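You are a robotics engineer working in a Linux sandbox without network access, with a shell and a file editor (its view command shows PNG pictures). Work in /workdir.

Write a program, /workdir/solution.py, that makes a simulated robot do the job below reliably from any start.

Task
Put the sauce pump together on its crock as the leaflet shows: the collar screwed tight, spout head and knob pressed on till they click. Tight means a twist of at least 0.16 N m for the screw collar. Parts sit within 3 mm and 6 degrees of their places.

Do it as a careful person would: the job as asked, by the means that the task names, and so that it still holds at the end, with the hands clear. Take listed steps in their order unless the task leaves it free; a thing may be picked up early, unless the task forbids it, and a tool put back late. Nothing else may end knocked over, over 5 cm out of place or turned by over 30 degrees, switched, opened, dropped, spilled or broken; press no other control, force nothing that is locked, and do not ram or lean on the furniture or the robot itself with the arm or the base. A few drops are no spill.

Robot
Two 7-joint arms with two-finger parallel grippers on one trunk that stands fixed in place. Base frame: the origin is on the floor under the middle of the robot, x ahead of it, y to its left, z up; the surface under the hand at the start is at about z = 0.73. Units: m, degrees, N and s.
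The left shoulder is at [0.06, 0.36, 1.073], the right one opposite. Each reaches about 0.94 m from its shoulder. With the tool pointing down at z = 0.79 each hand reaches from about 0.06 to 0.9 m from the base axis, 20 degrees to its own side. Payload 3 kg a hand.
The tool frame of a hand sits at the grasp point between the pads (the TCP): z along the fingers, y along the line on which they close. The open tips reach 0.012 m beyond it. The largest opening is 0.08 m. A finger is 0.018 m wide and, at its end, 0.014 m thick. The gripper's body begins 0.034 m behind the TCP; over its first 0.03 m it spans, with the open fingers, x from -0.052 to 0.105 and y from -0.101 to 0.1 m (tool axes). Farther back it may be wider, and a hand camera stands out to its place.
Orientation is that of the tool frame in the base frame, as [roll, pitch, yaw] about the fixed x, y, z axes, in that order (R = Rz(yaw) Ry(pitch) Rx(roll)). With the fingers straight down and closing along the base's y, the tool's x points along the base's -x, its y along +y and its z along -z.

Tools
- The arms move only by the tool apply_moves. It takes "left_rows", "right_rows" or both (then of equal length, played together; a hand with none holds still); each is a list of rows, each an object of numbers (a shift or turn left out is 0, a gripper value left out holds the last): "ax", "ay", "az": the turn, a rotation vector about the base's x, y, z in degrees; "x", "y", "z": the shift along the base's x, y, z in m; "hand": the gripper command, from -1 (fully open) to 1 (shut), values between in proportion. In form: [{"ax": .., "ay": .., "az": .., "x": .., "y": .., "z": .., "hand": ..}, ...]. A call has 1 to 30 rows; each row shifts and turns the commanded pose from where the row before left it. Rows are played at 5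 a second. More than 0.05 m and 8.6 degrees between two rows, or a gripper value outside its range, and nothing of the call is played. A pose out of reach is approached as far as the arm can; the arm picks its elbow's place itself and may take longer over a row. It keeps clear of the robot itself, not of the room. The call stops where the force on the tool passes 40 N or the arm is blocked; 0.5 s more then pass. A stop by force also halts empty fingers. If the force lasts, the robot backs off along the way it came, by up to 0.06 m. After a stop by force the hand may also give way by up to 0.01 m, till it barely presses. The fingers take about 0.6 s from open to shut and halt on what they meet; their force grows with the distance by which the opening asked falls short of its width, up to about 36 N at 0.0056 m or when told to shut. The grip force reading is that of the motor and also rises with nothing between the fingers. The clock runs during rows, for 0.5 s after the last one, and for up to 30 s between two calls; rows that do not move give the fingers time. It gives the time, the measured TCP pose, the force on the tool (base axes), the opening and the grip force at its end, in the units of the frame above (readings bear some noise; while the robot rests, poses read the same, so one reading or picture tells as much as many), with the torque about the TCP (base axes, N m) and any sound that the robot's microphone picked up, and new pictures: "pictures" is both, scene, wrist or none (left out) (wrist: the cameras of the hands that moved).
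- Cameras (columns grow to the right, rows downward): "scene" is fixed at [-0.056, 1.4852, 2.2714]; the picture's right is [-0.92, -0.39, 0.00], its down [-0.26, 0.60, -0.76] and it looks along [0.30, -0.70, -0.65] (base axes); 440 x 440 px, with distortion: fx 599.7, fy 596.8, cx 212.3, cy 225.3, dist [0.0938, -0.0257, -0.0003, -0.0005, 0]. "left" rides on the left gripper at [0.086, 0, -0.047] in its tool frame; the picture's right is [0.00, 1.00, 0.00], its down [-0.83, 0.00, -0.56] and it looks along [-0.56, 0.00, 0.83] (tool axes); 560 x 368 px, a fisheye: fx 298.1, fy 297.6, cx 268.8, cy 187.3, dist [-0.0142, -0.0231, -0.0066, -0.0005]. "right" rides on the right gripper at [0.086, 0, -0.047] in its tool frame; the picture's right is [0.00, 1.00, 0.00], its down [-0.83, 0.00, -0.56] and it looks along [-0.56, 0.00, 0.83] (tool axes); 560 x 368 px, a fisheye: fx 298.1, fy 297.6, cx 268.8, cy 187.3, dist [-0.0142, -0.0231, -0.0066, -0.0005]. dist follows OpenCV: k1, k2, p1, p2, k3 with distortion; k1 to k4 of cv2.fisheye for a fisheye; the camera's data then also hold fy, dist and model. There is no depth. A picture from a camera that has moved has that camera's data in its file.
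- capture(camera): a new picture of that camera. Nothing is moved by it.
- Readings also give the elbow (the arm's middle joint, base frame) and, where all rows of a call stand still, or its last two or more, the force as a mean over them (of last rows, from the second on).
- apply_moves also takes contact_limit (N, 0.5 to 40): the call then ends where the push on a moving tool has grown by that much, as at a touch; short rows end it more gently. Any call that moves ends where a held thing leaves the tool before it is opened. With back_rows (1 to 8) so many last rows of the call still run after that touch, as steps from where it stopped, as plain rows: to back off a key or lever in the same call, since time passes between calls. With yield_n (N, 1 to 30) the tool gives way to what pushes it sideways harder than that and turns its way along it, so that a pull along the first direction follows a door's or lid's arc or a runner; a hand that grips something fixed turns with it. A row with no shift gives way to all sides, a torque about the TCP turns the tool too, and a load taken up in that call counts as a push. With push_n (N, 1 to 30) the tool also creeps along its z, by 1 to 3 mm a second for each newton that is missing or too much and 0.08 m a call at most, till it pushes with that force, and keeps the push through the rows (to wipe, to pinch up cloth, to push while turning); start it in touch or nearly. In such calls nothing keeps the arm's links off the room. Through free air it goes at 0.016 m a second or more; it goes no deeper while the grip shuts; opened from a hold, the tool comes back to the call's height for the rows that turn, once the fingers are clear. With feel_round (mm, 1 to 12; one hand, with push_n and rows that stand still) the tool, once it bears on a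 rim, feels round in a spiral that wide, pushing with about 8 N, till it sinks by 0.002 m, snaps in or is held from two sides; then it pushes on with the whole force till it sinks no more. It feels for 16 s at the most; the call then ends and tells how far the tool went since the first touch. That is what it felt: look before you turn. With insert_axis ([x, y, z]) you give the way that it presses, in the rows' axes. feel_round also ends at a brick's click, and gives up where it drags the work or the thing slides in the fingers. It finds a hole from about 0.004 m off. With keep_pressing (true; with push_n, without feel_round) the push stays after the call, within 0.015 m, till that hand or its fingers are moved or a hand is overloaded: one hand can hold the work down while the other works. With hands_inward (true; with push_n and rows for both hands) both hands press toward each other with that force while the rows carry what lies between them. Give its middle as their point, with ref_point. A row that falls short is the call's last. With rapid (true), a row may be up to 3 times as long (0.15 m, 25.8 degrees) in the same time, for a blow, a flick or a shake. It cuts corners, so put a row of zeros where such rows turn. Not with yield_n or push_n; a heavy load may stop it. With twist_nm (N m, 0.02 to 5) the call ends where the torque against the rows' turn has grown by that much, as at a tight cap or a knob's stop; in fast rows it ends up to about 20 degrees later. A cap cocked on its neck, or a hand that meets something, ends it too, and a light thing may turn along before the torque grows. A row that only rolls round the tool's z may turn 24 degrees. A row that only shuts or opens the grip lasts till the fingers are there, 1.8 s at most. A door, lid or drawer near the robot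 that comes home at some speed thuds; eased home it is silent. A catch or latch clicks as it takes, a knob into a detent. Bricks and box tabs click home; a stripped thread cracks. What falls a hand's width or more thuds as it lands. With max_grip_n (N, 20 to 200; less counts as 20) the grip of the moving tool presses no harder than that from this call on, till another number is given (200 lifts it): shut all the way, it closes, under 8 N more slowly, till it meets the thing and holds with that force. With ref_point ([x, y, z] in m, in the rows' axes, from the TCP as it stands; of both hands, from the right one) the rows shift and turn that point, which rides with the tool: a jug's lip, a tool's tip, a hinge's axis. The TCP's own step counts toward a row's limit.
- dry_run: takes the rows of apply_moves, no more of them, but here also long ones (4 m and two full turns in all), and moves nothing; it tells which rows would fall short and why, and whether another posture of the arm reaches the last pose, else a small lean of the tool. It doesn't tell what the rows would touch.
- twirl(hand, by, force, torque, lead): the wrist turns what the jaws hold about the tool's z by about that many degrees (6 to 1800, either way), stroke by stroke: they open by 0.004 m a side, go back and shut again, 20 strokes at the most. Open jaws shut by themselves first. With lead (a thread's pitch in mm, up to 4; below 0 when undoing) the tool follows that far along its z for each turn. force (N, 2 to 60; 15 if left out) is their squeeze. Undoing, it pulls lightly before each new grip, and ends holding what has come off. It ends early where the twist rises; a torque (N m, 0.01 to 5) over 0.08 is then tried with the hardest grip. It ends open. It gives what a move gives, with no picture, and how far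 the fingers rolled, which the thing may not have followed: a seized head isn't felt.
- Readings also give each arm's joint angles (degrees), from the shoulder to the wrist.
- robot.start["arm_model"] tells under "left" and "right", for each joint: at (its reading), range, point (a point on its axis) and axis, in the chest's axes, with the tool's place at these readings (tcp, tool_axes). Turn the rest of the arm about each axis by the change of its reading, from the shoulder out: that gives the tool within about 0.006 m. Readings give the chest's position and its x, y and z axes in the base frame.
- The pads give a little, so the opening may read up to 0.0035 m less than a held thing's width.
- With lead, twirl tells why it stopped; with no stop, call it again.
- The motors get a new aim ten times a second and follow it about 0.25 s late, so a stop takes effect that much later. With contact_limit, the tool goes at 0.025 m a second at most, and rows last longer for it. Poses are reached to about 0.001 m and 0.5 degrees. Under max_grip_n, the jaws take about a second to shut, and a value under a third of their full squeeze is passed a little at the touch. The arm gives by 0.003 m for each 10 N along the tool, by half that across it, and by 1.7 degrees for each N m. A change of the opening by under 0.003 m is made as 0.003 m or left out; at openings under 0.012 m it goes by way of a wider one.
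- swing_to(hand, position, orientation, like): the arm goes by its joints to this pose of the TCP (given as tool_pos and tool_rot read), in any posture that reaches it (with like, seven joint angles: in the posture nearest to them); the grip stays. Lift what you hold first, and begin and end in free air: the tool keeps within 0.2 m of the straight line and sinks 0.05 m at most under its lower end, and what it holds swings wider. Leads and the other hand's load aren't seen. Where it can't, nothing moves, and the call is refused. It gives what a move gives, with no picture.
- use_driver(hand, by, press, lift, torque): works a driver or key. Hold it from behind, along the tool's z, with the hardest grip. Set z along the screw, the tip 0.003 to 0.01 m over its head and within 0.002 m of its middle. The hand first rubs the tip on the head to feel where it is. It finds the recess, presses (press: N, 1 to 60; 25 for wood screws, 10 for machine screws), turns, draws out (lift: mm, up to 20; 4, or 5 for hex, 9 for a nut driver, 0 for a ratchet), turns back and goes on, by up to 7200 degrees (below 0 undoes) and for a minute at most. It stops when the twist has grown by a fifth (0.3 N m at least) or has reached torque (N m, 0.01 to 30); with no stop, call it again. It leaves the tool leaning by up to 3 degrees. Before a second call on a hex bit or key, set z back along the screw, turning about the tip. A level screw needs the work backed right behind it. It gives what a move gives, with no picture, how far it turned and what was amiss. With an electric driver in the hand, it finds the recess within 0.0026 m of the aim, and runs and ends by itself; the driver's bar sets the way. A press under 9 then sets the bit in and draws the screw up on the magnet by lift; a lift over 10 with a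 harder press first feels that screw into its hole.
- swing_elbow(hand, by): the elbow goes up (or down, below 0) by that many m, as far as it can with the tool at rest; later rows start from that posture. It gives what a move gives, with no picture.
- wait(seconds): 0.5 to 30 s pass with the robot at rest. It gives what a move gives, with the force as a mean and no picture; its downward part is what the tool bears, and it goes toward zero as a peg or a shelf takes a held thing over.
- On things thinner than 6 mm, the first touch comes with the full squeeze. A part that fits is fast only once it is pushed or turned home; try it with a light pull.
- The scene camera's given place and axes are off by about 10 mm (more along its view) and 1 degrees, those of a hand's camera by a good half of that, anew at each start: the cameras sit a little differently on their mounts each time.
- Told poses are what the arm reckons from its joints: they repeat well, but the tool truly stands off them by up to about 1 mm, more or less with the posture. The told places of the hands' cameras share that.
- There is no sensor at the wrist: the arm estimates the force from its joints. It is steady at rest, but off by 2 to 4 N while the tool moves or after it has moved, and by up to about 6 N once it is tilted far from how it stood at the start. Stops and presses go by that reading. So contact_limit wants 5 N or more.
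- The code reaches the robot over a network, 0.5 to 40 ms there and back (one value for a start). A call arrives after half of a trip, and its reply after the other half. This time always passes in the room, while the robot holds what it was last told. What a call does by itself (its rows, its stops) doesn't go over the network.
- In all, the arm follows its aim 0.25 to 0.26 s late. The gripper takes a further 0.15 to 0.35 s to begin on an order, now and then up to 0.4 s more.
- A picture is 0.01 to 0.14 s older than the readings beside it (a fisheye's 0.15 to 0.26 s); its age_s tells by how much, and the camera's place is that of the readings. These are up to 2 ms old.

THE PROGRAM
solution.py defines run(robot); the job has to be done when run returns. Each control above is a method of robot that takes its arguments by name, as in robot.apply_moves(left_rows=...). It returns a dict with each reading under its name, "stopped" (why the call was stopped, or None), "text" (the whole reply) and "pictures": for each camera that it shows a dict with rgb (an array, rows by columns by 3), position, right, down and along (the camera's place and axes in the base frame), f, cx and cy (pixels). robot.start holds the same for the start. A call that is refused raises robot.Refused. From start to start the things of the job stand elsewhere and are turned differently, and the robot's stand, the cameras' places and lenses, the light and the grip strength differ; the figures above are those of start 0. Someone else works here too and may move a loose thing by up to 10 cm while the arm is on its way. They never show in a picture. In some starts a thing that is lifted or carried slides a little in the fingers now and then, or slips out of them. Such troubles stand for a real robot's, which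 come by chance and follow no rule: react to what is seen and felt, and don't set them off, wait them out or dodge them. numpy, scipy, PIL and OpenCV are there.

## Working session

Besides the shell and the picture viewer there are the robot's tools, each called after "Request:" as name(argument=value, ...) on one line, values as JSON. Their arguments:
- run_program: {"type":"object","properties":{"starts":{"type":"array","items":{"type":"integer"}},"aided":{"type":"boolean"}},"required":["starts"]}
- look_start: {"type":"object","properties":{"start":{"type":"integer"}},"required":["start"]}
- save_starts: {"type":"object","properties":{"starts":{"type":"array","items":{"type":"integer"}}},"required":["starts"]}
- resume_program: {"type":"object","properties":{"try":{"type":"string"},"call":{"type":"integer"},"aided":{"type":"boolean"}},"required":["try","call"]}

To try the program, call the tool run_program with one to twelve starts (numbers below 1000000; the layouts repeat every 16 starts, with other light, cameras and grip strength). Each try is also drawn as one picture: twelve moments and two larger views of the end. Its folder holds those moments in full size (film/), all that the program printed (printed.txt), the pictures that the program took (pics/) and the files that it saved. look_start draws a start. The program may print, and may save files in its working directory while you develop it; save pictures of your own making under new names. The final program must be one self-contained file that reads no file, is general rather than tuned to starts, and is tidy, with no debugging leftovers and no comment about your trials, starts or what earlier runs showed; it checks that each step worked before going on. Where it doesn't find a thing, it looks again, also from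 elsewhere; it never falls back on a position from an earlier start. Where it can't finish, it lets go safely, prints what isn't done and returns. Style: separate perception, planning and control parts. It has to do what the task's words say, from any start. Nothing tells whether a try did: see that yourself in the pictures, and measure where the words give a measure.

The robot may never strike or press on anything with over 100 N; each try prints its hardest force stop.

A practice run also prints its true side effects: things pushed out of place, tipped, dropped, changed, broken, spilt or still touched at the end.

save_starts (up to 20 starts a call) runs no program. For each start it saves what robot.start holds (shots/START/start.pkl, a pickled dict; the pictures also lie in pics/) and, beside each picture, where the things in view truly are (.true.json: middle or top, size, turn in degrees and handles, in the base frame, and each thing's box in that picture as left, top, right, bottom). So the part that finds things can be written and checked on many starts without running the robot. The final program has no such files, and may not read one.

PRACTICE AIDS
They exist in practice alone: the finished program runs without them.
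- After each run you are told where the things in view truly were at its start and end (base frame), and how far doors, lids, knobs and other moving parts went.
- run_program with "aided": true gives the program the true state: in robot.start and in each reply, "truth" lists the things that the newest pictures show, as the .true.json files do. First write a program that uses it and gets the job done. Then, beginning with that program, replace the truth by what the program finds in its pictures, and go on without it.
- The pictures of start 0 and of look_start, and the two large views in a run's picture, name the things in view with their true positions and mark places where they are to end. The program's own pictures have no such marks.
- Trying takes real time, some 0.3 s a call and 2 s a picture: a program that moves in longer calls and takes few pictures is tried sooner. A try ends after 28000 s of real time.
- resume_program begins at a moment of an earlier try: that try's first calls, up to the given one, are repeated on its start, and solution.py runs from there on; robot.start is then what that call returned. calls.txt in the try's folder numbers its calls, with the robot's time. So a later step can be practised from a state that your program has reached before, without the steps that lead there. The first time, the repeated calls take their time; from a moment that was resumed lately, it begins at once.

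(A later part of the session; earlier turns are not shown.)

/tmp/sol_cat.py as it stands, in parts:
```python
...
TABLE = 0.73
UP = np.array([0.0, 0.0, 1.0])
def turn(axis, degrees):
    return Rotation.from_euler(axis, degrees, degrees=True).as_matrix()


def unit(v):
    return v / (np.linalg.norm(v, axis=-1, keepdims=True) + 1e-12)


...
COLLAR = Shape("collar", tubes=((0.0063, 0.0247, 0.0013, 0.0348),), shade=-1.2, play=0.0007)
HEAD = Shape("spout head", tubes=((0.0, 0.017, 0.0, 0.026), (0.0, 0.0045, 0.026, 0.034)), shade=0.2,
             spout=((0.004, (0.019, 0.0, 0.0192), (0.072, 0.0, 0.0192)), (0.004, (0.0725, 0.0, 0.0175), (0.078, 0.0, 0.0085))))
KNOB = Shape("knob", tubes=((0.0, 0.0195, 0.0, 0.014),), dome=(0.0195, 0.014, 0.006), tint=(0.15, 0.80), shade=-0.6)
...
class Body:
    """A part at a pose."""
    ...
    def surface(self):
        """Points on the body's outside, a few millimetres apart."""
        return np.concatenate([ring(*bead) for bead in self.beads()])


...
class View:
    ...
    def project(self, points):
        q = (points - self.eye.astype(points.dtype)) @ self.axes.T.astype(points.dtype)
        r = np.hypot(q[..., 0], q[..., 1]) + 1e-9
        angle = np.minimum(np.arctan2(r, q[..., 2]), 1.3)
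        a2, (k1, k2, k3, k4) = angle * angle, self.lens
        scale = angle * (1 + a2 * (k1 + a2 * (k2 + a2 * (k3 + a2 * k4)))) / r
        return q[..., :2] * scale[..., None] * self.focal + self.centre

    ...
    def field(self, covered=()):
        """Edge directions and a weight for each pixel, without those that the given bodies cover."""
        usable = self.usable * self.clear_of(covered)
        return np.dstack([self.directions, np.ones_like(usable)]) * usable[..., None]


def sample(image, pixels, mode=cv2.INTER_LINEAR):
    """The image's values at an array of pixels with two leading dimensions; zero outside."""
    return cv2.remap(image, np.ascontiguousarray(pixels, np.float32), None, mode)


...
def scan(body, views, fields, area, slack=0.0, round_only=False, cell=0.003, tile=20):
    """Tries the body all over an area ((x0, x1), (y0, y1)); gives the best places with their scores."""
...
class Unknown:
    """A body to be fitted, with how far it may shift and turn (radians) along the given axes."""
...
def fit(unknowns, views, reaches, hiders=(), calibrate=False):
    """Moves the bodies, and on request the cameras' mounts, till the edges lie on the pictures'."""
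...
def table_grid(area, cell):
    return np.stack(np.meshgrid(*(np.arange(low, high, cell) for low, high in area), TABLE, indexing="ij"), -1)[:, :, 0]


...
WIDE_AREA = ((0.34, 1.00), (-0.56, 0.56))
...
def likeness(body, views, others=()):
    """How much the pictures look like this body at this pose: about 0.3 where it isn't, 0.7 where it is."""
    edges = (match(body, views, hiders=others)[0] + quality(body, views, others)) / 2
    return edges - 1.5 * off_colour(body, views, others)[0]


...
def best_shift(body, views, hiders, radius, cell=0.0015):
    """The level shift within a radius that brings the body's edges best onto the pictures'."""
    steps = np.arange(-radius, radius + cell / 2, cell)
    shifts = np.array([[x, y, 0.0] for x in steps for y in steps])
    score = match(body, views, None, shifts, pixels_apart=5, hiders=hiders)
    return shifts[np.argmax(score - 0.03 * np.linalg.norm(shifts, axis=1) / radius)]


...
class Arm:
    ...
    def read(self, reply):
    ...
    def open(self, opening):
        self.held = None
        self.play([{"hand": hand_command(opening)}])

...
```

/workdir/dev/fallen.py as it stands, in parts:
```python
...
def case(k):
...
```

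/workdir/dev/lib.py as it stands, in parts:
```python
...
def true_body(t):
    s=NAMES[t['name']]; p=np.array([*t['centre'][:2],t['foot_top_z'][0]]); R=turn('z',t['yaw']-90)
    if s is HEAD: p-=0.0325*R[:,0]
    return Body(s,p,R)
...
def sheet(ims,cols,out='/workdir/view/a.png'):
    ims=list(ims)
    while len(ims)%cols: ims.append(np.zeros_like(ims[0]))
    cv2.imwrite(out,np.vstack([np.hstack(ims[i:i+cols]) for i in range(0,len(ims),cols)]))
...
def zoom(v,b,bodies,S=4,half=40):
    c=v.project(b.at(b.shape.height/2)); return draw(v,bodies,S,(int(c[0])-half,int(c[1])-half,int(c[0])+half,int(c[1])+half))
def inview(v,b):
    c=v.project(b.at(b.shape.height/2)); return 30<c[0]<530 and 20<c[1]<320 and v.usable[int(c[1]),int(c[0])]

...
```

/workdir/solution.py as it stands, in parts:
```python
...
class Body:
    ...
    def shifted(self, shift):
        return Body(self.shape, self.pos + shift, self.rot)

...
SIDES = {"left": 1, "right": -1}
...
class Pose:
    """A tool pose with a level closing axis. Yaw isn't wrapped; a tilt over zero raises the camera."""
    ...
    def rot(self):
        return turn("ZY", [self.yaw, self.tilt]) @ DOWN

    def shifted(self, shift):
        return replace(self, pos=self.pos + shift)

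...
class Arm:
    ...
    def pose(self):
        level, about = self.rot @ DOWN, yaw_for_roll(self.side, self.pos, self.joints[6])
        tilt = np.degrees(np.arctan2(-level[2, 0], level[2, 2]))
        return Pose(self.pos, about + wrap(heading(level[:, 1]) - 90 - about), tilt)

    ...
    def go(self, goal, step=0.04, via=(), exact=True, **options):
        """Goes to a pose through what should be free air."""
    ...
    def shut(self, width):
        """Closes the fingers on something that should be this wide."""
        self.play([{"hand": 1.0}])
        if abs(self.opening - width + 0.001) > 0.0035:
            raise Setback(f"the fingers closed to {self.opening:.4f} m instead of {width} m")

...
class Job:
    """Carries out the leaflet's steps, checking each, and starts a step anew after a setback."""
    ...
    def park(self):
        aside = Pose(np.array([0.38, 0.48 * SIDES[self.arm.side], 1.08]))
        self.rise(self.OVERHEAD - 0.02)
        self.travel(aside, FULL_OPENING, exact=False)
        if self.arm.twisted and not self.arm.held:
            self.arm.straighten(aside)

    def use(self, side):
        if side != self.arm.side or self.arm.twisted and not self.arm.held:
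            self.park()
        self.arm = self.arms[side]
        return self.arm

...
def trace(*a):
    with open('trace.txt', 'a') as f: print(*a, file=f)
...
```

View /workdir/view/a.png

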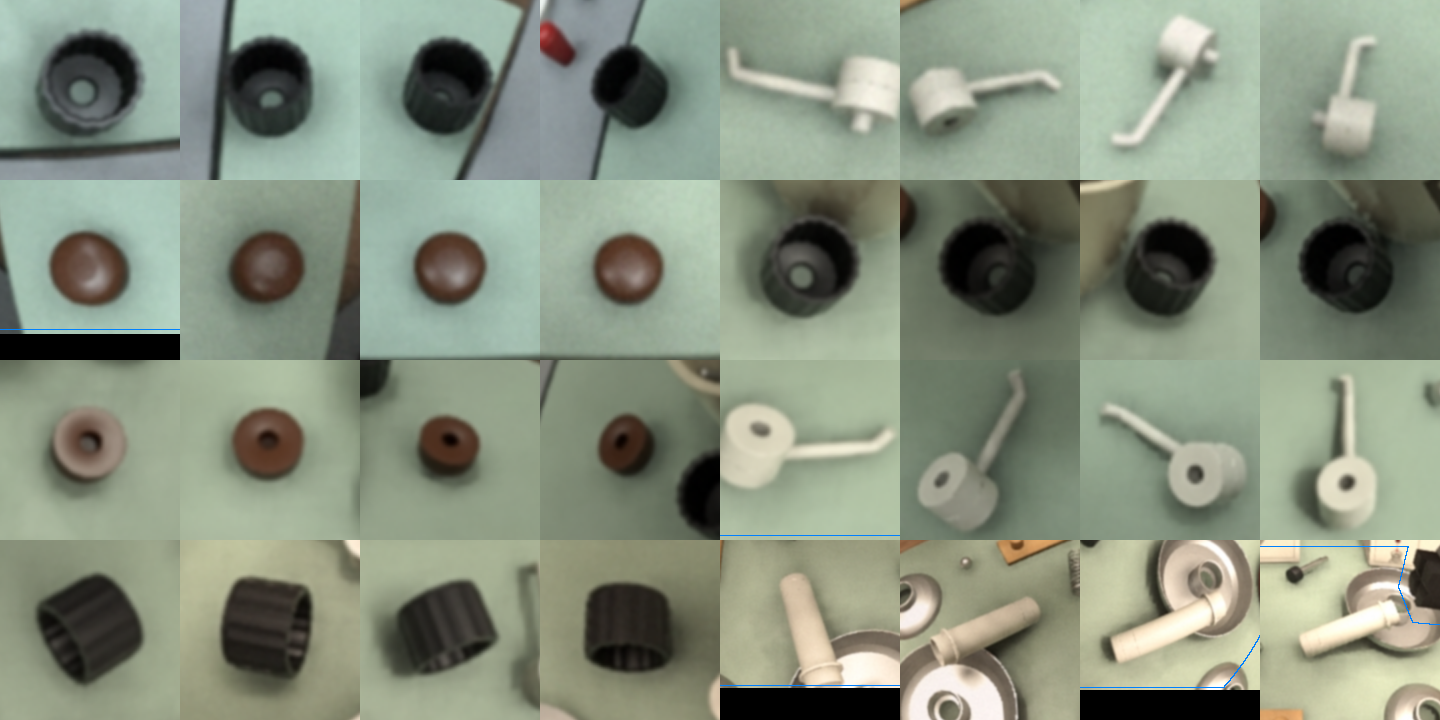

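```bash
cd /workdir/dev && cat > t57.py <<'EOF'
from fallen import *
def new_things(views, earlier, bodies, count=4):
    grid = table_grid(WIDE_AREA, 0.002) + 0.015 * UP
    gained, seen = np.zeros((2,) + grid.shape[:2])
    for view, old in itertools.product(views, earlier):
        if np.linalg.norm(view.eye - old.eye) < 0.01:
            now, before = sample(view.field(bodies), view.project(grid)), old.field()
            before = sample(cv2.dilate(np.hypot(before[..., 0], before[..., 1]) + 1 - before[..., 2], np.ones((5, 5))), old.project(grid))
            weight = unit(view.eye - grid)[..., 2] ** 2
            gained += weight * np.maximum(np.hypot(now[..., 0], now[..., 1]) - before - 0.2, 0.0)
            seen += weight * now[..., 2]
    news = ndimage.gaussian_filter(gained / (seen + 0.5), 7)
    peaks = news == ndimage.maximum_filter(news, 41)
    o=np.argsort(-news[peaks])[:count]
    return grid[peaks][o], news[peaks][o], news
ims=[]
for k in ('2','7','9','112'):
    old,new,T,B=case(k); t=time.time()
    known=[true_body(t) for s,t in T.items() if t['tilt']<3 and t['foot_top_z'][0]>.72]
    print(k,[round(min(np.linalg.norm(v.eye-o.eye) for o in old)*1000,1) for v in new])
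    P,S,news=new_things(new,old,known,8); print(round(time.time()-t,1))
    F={s:np.array(t['centre']) for s,t in T.items() if t['tilt']>=3}
    for p,sc in zip(P,S):
        s=min(F,key=lambda s:np.hypot(*(F[s]-p)[:2])); print('   ',p[:2].round(3),round(sc,3),s.name,round(np.hypot(*(F[s]-p)[:2]),3))
    ims.append(np.dstack([np.clip(news*2500,0,255).astype('u1')[::-1,::-1]]*3))
sheet(ims,2)
EOF
rm -f ../view/a.png; time python t57.py
```

```text
2 [np.float64(0.5), np.float64(1.5), np.float64(2.3), np.float64(0.8), np.float64(1.2), np.float64(1.0), np.float64(0.3), np.float64(1.7), np.float64(0.8), np.float64(0.9), np.float64(1.8), np.float64(1.5)]
0.5
    [0.62  0.256] 0.259 collar 0.022
    [ 0.818 -0.222] 0.144 plunger 0.021
    [0.86  0.034] 0.115 spring 0.024
    [ 0.686 -0.154] 0.113 spout head 0.026
    [0.732 0.224] 0.058 collar 0.132
    [0.834 0.26 ] 0.049 collar 0.224
    [ 0.528 -0.004] 0.023 spout head 0.223
    [ 0.34  -0.226] 0.003 spout head 0.376
7 [np.float64(1.1), np.float64(1.2), np.float64(1.0), np.float64(0.9), np.float64(1.4), np.float64(1.4), np.float64(1.8), np.float64(1.1), np.float64(1.5), np.float64(1.1), np.float64(0.9), np.float64(1.3)]
0.3
    [0.856 0.246] 0.362 barrel 0.038
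    [0.576 0.242] 0.344 knob 0.006
    [ 0.7   -0.058] 0.261 spout head 0.025
    [0.53  0.138] 0.193 collar 0.025
    [ 0.476 -0.162] 0.107 spring 0.019
    [0.768 0.348] 0.066 barrel 0.136
    [ 0.748 -0.156] 0.006 ball 0.011
    [ 0.642 -0.276] 0.0 ball 0.171
9 [np.float64(1.7), np.float64(0.8), np.float64(1.2), np.float64(1.6), np.float64(0.8), np.float64(1.0), np.float64(1.3), np.float64(1.1), np.float64(0.9), np.float64(0.8), np.float64(1.4), np.float64(0.9)]
0.4
    [ 0.628 -0.162] 0.242 spring 0.012
    [0.764 0.03 ] 0.236 collar 0.032
    [ 0.834 -0.268] 0.215 plunger 0.017
    [ 0.54  -0.288] 0.151 ball 0.008
    [0.58  0.072] 0.108 collar 0.175
    [ 0.686 -0.29 ] 0.067 barrel 0.018
    [ 0.7  -0.35] 0.056 barrel 0.056
    [0.568 0.19 ] 0.046 collar 0.253
112 [np.float64(0.7), np.float64(1.0), np.float64(0.5), np.float64(0.5), np.float64(0.9), np.float64(1.9), np.float64(0.4), np.float64(1.1), np.float64(1.4), np.float64(1.5), np.float64(2.2), np.float64(1.5)]
0.4
    [0.604 0.01 ] 0.124 ball 0.069
    [0.702 0.04 ] 0.059 ball 0.085
    [ 0.56 -0.15] 0.048 spring 0.005
    [ 0.718 -0.06 ] 0.034 ball 0.066
    [ 0.644 -0.094] 0.018 ball 0.063
    [0.804 0.004] 0.011 ball 0.151
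    [ 0.754 -0.232] 0.011 spring 0.209
    [ 0.826 -0.064] 0.009 ball 0.171
real	0m59.147s
user	1m1.688s
sys	0m1.215s
```

```bash
cd /workdir && cat > src/z_test.py <<'EOF'


def _facing(self):
    for side in SIDES:
        self.use(side); self.park()
    for x, z in ((0.50, 1.10), (0.42, 1.15)):
      for a, b in ((45, 45), (60, 60), (90, 90), (0, 90)):
        ends = {}
        for side, t in (("left", a), ("right", b)):
            arm, s = self.arms[side], SIDES[side]
            meet = Pose(np.array([x, 0.0, z]), -90 * s, -t)
            meet = meet.shifted(-0.02 * meet.rot[:, 2])
            back = meet.shifted(np.array([0, 0.05 * s, 0]))
            ends[side] = back, arm.pose
            try:
                arm.go(back, via=[replace(back, tilt=0).shifted(np.array([0, 0.1 * s, 0]))], opening=0.04)
                arm.go(meet, step=0.005, contact_limit=8)
                arm.shut(0.001) if False else None
            except Setback as e: trace("FAIL", e)
            trace(side, x, z, t, "err", ((arm.pos - meet.pos) * 1000).round(1), round(arm.pose.yaw), round(arm.pose.tilt), arm.joints, arm.force, arm.reply[side + "_elbow"])
        arm.robot.capture(camera="scene")
        for side, (back, home) in ends.items():
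            arm = self.arms[side]
            try: arm.go(home, via=[back, replace(back, tilt=0).shifted(np.array([0, 0.1 * SIDES[side], 0]))])
            except Setback as e: trace("FAIL back", e)
            trace("   home", side, arm.joints)
    return []
Job.run = _facing
EOF
cat src/[a-z]_*.py > solution.py
```

```text
(no output)
```

Request:
run_program(starts=[2], aided=true)

```text
start 2: the program ran to its end; ended at 213 s after 60 calls; force stops 0; side effects: none; picture: runs/036_start2/film.png
truly, at the start (base frame, m): sauce crock middle [0.761, 0.058, 0.782], turned 141.0 degrees; crock lid middle [0.77, 0.22, 0.744], turned -114.0 degrees; pump barrel middle [0.845, -0.075, 0.794], turned 61.0 degrees; valve ball middle [0.56, 0.072, 0.739], turned -13.0 degrees; pump spring middle [0.67, -0.105, 0.76], turned 134.0 degrees; pump plunger middle [0.786, -0.19, 0.774], turned 71.0 degrees; screw collar middle [0.582, 0.177, 0.747], turned -108.0 degrees; spout head middle [0.729, -0.149, 0.747], turned 172.0 degrees; push knob middle [0.559, -0.015, 0.74], turned 25.0 degrees; small parts board middle [0.6, -0.137, 0.742], turned -90.0 degrees; large tier middle [0.61, -0.347, 0.743], turned -90.0 degrees; crank grip middle [0.65, 0.375, 0.752], turned -90.0 degrees; crank nut middle [0.72, 0.375, 0.741], turned -90.0 degrees; tier spacer middle [0.59, -0.477, 0.738], turned -90.0 degrees; fountain basin middle [0.78, -0.332, 0.745], turned -90.0 degrees
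truly, at the end (base frame, m): sauce crock middle [0.761, 0.058, 0.782], turned 141.0 degrees; crock lid middle [0.77, 0.22, 0.744], turned -114.0 degrees; pump barrel middle [0.845, -0.075, 0.794], turned 61.0 degrees; valve ball middle [0.56, 0.072, 0.739], turned -13.0 degrees; pump spring middle [0.67, -0.105, 0.76], turned 134.0 degrees; pump plunger middle [0.786, -0.19, 0.774], turned 71.0 degrees; screw collar middle [0.582, 0.177, 0.747], turned -108.0 degrees; spout head middle [0.729, -0.149, 0.747], turned 172.0 degrees; push knob middle [0.559, -0.015, 0.74], turned 25.0 degrees; tier spacer middle [0.59, -0.477, 0.738], turned -90.0 degrees; churn crank middle [0.6, 0.485, 0.753], turned -90.0 degrees; tier spacer middle [0.59, -0.557, 0.738], turned -90.0 degrees; large tier middle [0.61, -0.347, 0.743], turned -90.0 degrees; crank grip middle [0.65, 0.375, 0.752], turned -90.0 degrees
The pump is put together.
```

```bash
cd /workdir && cut -c1-200 runs/036_start2/trace.txt | head -60; ls runs/036_start2/pics | head -20
```

```text
left 0.5 1.1 45 err [ 0.  -0.3  0.1] -90 -45 [ 42.8  -8.1 -12.1 129.7  54.3  46.8 -94.4] [-0.7 -0.2 -0.8] [0.0981, 0.3491, 1.3969]
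right 0.5 1.1 45 err [ 0.5 -0.6  0.4] 90 -45 [ 43.3  -8.3 -12.5 129.9  54.1  46.2 -94.2] [-0.9 -3.1 -2.1] [0.0969, -0.35, 1.397]
   >> call 9 t=None taken
   home left [ -3.9 -39.6 -15.3 152.6 -10.5  66.  -11.3]
   home right [ -3.  -39.7 -16.  152.7 -10.6  66.  -11.5]
left 0.5 1.1 60 err [ 0.1 -0.7 -0.4] -90 -60 [  45.2   -7.8  -17.5  132.7   74.6   50.4 -112.4] [ 0.1 -0.6 -1.9] [0.102, 0.353, 1.397]
right 0.5 1.1 60 err [-0.3  0.8 -0.3] 90 -60 [  46.6   -7.9  -18.9  132.6   74.5   50.5 -112.6] [-1.9 -0.5 -2.1] [0.1029, -0.354, 1.3969]
   >> call 16 t=None taken
   home left [ -3.1 -39.9 -15.9 152.9 -11.3  65.8 -10.7]
   home right [ -1.9 -40.1 -16.8 152.9 -11.8  66.  -10.5]
left 0.5 1.1 90 err [-0.1  0.3 -0.7] -90 -90 [  47.5   -0.2  -28.2  137.1  104.1   76.8 -138.3] [-0.8  0.9 -1.7] [0.137, 0.3341, 1.3892]
right 0.5 1.1 90 err [-0.3  0.7 -0.7] 90 -90 [  48.9   -0.3  -29.5  137.1  104.3   76.7 -138.4] [-2.6  0.7 -2.4] [0.1369, -0.3342, 1.3889]
   >> call 23 t=None taken
   home left [ -2.3 -40.2 -16.8 153.  -11.6  66.  -10.2]
   home right [ -1.3 -40.3 -17.7 152.8 -12.   65.9 -10.6]
left 0.5 1.1 0 err [-0.5  0.5 -0.8] -90 0 [ 38.4   1.8   0.9 109.    0.2  69.4 -50.8] [-1.1 -1.1 -0.3] [0.1319, 0.3022, 1.386]
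right 0.5 1.1 90 err [-0.4 -0.5 -1.5] 90 -90 [  53.3   -0.3  -34.1  137.2  104.1   76.7 -138.5] [-0.1  0.1 -2.6] [0.137, -0.334, 1.389]
   >> call 30 t=None taken
   home left [ -2.4 -40.5 -16.6 153.2 -11.5  65.7 -10.2]
   home right [ -0.4 -40.7 -18.6 152.8 -12.5  66.2 -10.2]
left 0.42 1.15 45 err [-0.2  1.  -0.7] -90 -45 [ 54.8 -24.6 -17.  139.8  42.6  42.2 -79.4] [-0.3  0.3 -0.6] [0.0452, 0.4231, 1.3929]
right 0.42 1.15 45 err [ 0.6 -0.5 -0.1] 90 -45 [ 58.  -24.9 -19.8 139.9  41.4  41.1 -78.6] [-0.4  0.3 -2.5] [0.05, -0.428, 1.392]
   >> call 37 t=None taken
   home left [ -1.9 -40.8 -17.1 153.2 -11.8  65.8  -9.5]
   home right [ -0.9 -40.7 -17.9 152.9 -12.6  66.   -9.9]
left 0.42 1.15 60 err [0.  0.2 0.2] -90 -60 [ 66.8 -28.  -29.3 143.9  61.2  36.8 -97.8] [-0.3 -0.7 -1.7] [0.064, 0.4543, 1.386]
right 0.42 1.15 60 err [-0.1  0.6 -0.5] 90 -60 [ 70.  -28.9 -32.1 144.2  60.1  35.3 -97.3] [-0.8 -1.2 -3. ] [0.0699, -0.4609, 1.3829]
   >> call 44 t=None taken
   home left [ -1.7 -40.9 -17.6 153.3 -11.9  65.5  -9.7]
   home right [ -0.4 -40.4 -18.5 152.6 -12.6  66.3  -9.8]
left 0.42 1.15 90 err [-0.7 -1.1 -0.2] -90 -90 [  92.7  -39.   -59.2  147.6   92.8   40.1 -138.4] [-0.4 -1.5 -2.1] [0.1391, 0.5221, 1.345]
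right 0.42 1.15 90 err [ 0.1 -1.2  0.4] 90 -90 [  95.9  -43.3  -61.3  147.7   90.8   35.8 -139.1] [-1.2 -0.2 -2.1] [0.1511, -0.5401, 1.3302]
   >> call 51 t=None taken
   home left [ -1.3 -41.1 -18.1 153.3 -12.1  65.5  -9.5]
   home right [  0.  -40.5 -19.1 152.7 -12.9  66.2  -9.6]
left 0.42 1.15 0 err [ 0.  -0.5 -0.3] -90 0 [ 42.6  -9.4   2.2 114.6   0.5  74.9 -45.4] [-1.7  0.3  0.9] [0.0799, 0.3371, 1.398]
right 0.42 1.15 90 err [ 0.3 -0.6 -0.3] 90 -90 [  98.   -45.9  -62.6  147.7   89.1   33.1 -138.5] [ 0.  -2.  -3.2] [0.1601, -0.5479, 1.32]
   >> call 58 t=None taken
   home left [ -0.8 -41.3 -18.3 153.3 -12.7  65.8  -9. ]
   home right [ 1.000e-01 -4.080e+01 -1.920e+01  1.529e+02 -1.310e+01  6.620e+01
 -9.200e+00]
000_left.json
000_left.png
000_right.json
000_right.png
000_scene.json
000_scene.png
012_scene.json
012_scene.png
022_scene.json
022_scene.png
033_scene.json
033_scene.png
044_scene.json
044_scene.png
054_scene.json
054_scene.png
064_scene.json
064_scene.png
073_scene.json
073_scene.png
```

```bash
cd /workdir/dev && cat > t58.py <<'EOF'
from fallen import *
def rest(shape, place, degrees=0.0, lean=0.0, spin=0.0):
    body = Body(shape, np.zeros(3), turn("ZYZ", [degrees, lean, spin]))
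    return body.shifted([*(place - body.middle)[:2], TABLE - min(body.surface()[:, 2].min(), 0.0)])
C={k:case(k) for k in '279'}
def near(k,s,n=6):
    new=C[k][1]; p=np.array(C[k][2][s]['centre'])
    return sorted((v for v in new if inview(v,Body(s,p))),key=lambda v:np.linalg.norm(v.eye-p))[:n],p
def free(b,vs,sp=(0.02,0.02,0.003,0.1,0.1,0.3)):
    b=b.shifted(best_shift(b,vs,[],0.009)); fit([Unknown(b,np.array(sp),pivot=b.middle)],vs,(4,3,2,1.5)); return b
ims=[]
for k in '27':
    vs,p=near(k,COLLAR)
    print(k,'collar')
    for ri in (.0205,.0215,.0225,.023):
        row=[]
        for zp in (.029,.031,.0325,.0335):
            S=replace(COLLAR,tubes=((ri,.0247,.0013,zp),(.0063,.0247,zp,.0348)))
            b=free(rest(S,p,0,180),vs,(0.02,0.02,0.0005,1e-4,1e-4,1e-4)); row.append(round(likeness(b,vs),3))
        print(ri,row)
    u=free(rest(S,p),vs); print('upright',likeness(u,vs))
    ims+=[zoom(v,b,[b],4,40) for v in vs[:2]]
vs,p=near('7',KNOB)
for ri in (.004,.0045,.005,.0055):
    row=[]
    for zp in (.006,.009,.012):
        S=replace(KNOB,tubes=((ri,.0195,0,zp),(0,.0195,zp,.014))); b=free(rest(S,p,0,180),vs); row.append(round(likeness(b,vs),3))
    print('knob',ri,row,b.pos,b.lean)
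u=free(rest(S,p),vs); print('upright',likeness(u,vs),u.pos); ims+=[zoom(v,b,[b],4,40) for v in vs[:2]]
for k,lean in (('2',90),('7',146)):
    vs,p=near(k,HEAD); S=replace(HEAD,tubes=((.0046,.017,0,.010),(0,.017,.010,.026),(0,.0045,.026,.034))); F=[v.field() for v in vs]
    c=[scan(rest(S,p,d,lean,sp),vs,F,[(q-.045,q+.045) for q in p[:2]],tile=40)[0] for d in range(0,360,10) for sp in (-110,-80,-50,50,80,110)]
    for sc,b in sorted(c,key=lambda c:-c[0])[:3][::-1]:
        b=free(b,vs); print(k,round(sc,2),round(likeness(b,vs),2),Rotation.from_matrix(b.rot).as_euler('ZYZ',degrees=True).round(1),round(b.surface()[:,2].min()-TABLE,4))
    ims+=[zoom(v,b,[b],2,80) for v in vs[:1]]
sheet(ims,4)
EOF
rm -f ../view/a.png; time python t58.py
```

```text
2 collar
0.0205 [np.float64(0.75), np.float64(0.753), np.float64(0.757), np.float64(0.756)]
0.0215 [np.float64(0.745), np.float64(0.749), np.float64(0.75), np.float64(0.748)]
0.0225 [np.float64(0.712), np.float64(0.721), np.float64(0.72), np.float64(0.721)]
0.023 [np.float64(0.706), np.float64(0.705), np.float64(0.716), np.float64(0.714)]
upright 0.6174616617302706
7 collar
0.0205 [np.float64(0.669), np.float64(0.675), np.float64(0.681), np.float64(0.686)]
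0.0215 [np.float64(0.661), np.float64(0.666), np.float64(0.673), np.float64(0.673)]
0.0225 [np.float64(0.619), np.float64(0.624), np.float64(0.631), np.float64(0.629)]
0.023 [np.float64(0.61), np.float64(0.618), np.float64(0.616), np.float64(0.615)]
upright 0.5572313528270576
knob 0.004 [np.float64(0.697), np.float64(0.693), np.float64(0.699)] [0.58235179 0.24290846 0.75025105] 179.57501552188992
knob 0.0045 [np.float64(0.712), np.float64(0.706), np.float64(0.712)] [0.58236249 0.24290767 0.75024434] 179.52517906210701
knob 0.005 [np.float64(0.719), np.float64(0.711), np.float64(0.717)] [0.58231824 0.24286538 0.75021672] 179.67114870351693
knob 0.0055 [np.float64(0.718), np.float64(0.713), np.float64(0.717)] [0.58227273 0.24282372 0.75017758] 179.82347781714648
upright 0.7266191553175454 [0.58229541 0.24249394 0.73597215]
2 0.32 0.48 [167.2  89.2 -95.4] 0.0
2 0.4 0.55 [164.4  91.4 -77.1] -0.0039
2 0.44 0.5 [168.3  88.9 -75.3] -0.0064
7 0.59 0.67 [-123.6  146.7   84.7] 0.0006
7 0.65 0.71 [-122.6  146.8   67.5] -0.0035
7 0.74 0.79 [-122.4  146.9   73.9] 0.0006
real	0m13.387s
user	0m12.954s
sys	0m0.577s
```

View /workdir/view/a.png

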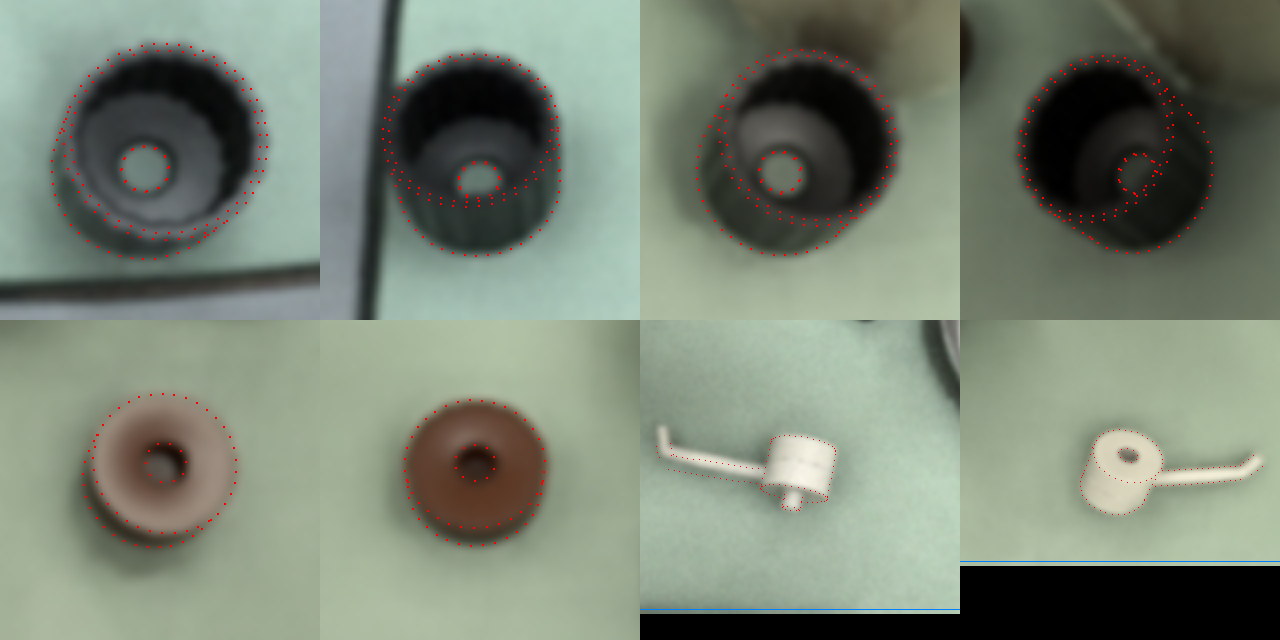

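```bash
cd /workdir/dev && cat > t59.py <<'EOF'
from fallen import *
exec(open('t58.py').read().split("C={k")[0].split("import *")[1])
old,new,T,_=case('2'); p=np.array(T[HEAD]['centre'])
vs=sorted((v for v in new if inview(v,Body(HEAD,p))),key=lambda v:np.linalg.norm(v.eye-p))[:6]
S=replace(HEAD,tubes=((.005,.017,0,.010),(0,.017,.010,.026),(0,.0045,.026,.034))); F=[v.field() for v in vs]
c=[scan(rest(S,p,d,90,sp),vs,F,[(q-.045,q+.045) for q in p[:2]],tile=40)[0] for d in range(0,360,5) for sp in (-80,80)]
for sc,b in sorted(c,key=lambda c:-c[0])[:4][::-1]:
    fit([Unknown(b,np.array((0.02,0.02,0.003,0.1,0.1,0.3)),pivot=b.middle)],vs,(4,3,2,1.5))
    print(round(sc,2),round(likeness(b,vs),2),Rotation.from_matrix(b.rot).as_euler('ZYZ',degrees=True).round(1),round(b.surface()[:,2].min()-TABLE,4),[round(likeness(b,[v]),2) for v in vs])
sheet([zoom(v,b.shifted(.03*b.rot[:,0]),[b],3,70) for v in vs],3)
EOF
rm -f ../view/a.png; time python t59.py
```

```text
0.35 0.5 [169.5  88.7 -74.6] -0.0075 [np.float64(0.49), np.float64(0.66), np.float64(0.4), np.float64(0.39), np.float64(0.43), np.float64(0.47)]
0.4 0.6 [165.4  89.9 -81.9] 0.0002 [np.float64(0.61), np.float64(0.69), np.float64(0.47), np.float64(0.51), np.float64(0.5), np.float64(0.58)]
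0.44 0.59 [165.4  89.9 -82. ] 0.0002 [np.float64(0.62), np.float64(0.69), np.float64(0.47), np.float64(0.51), np.float64(0.5), np.float64(0.57)]
0.5 0.59 [165.4  89.8 -82.2] 0.0002 [np.float64(0.61), np.float64(0.69), np.float64(0.48), np.float64(0.51), np.float64(0.5), np.float64(0.57)]
real	0m3.747s
user	0m3.825s
sys	0m0.132s
```

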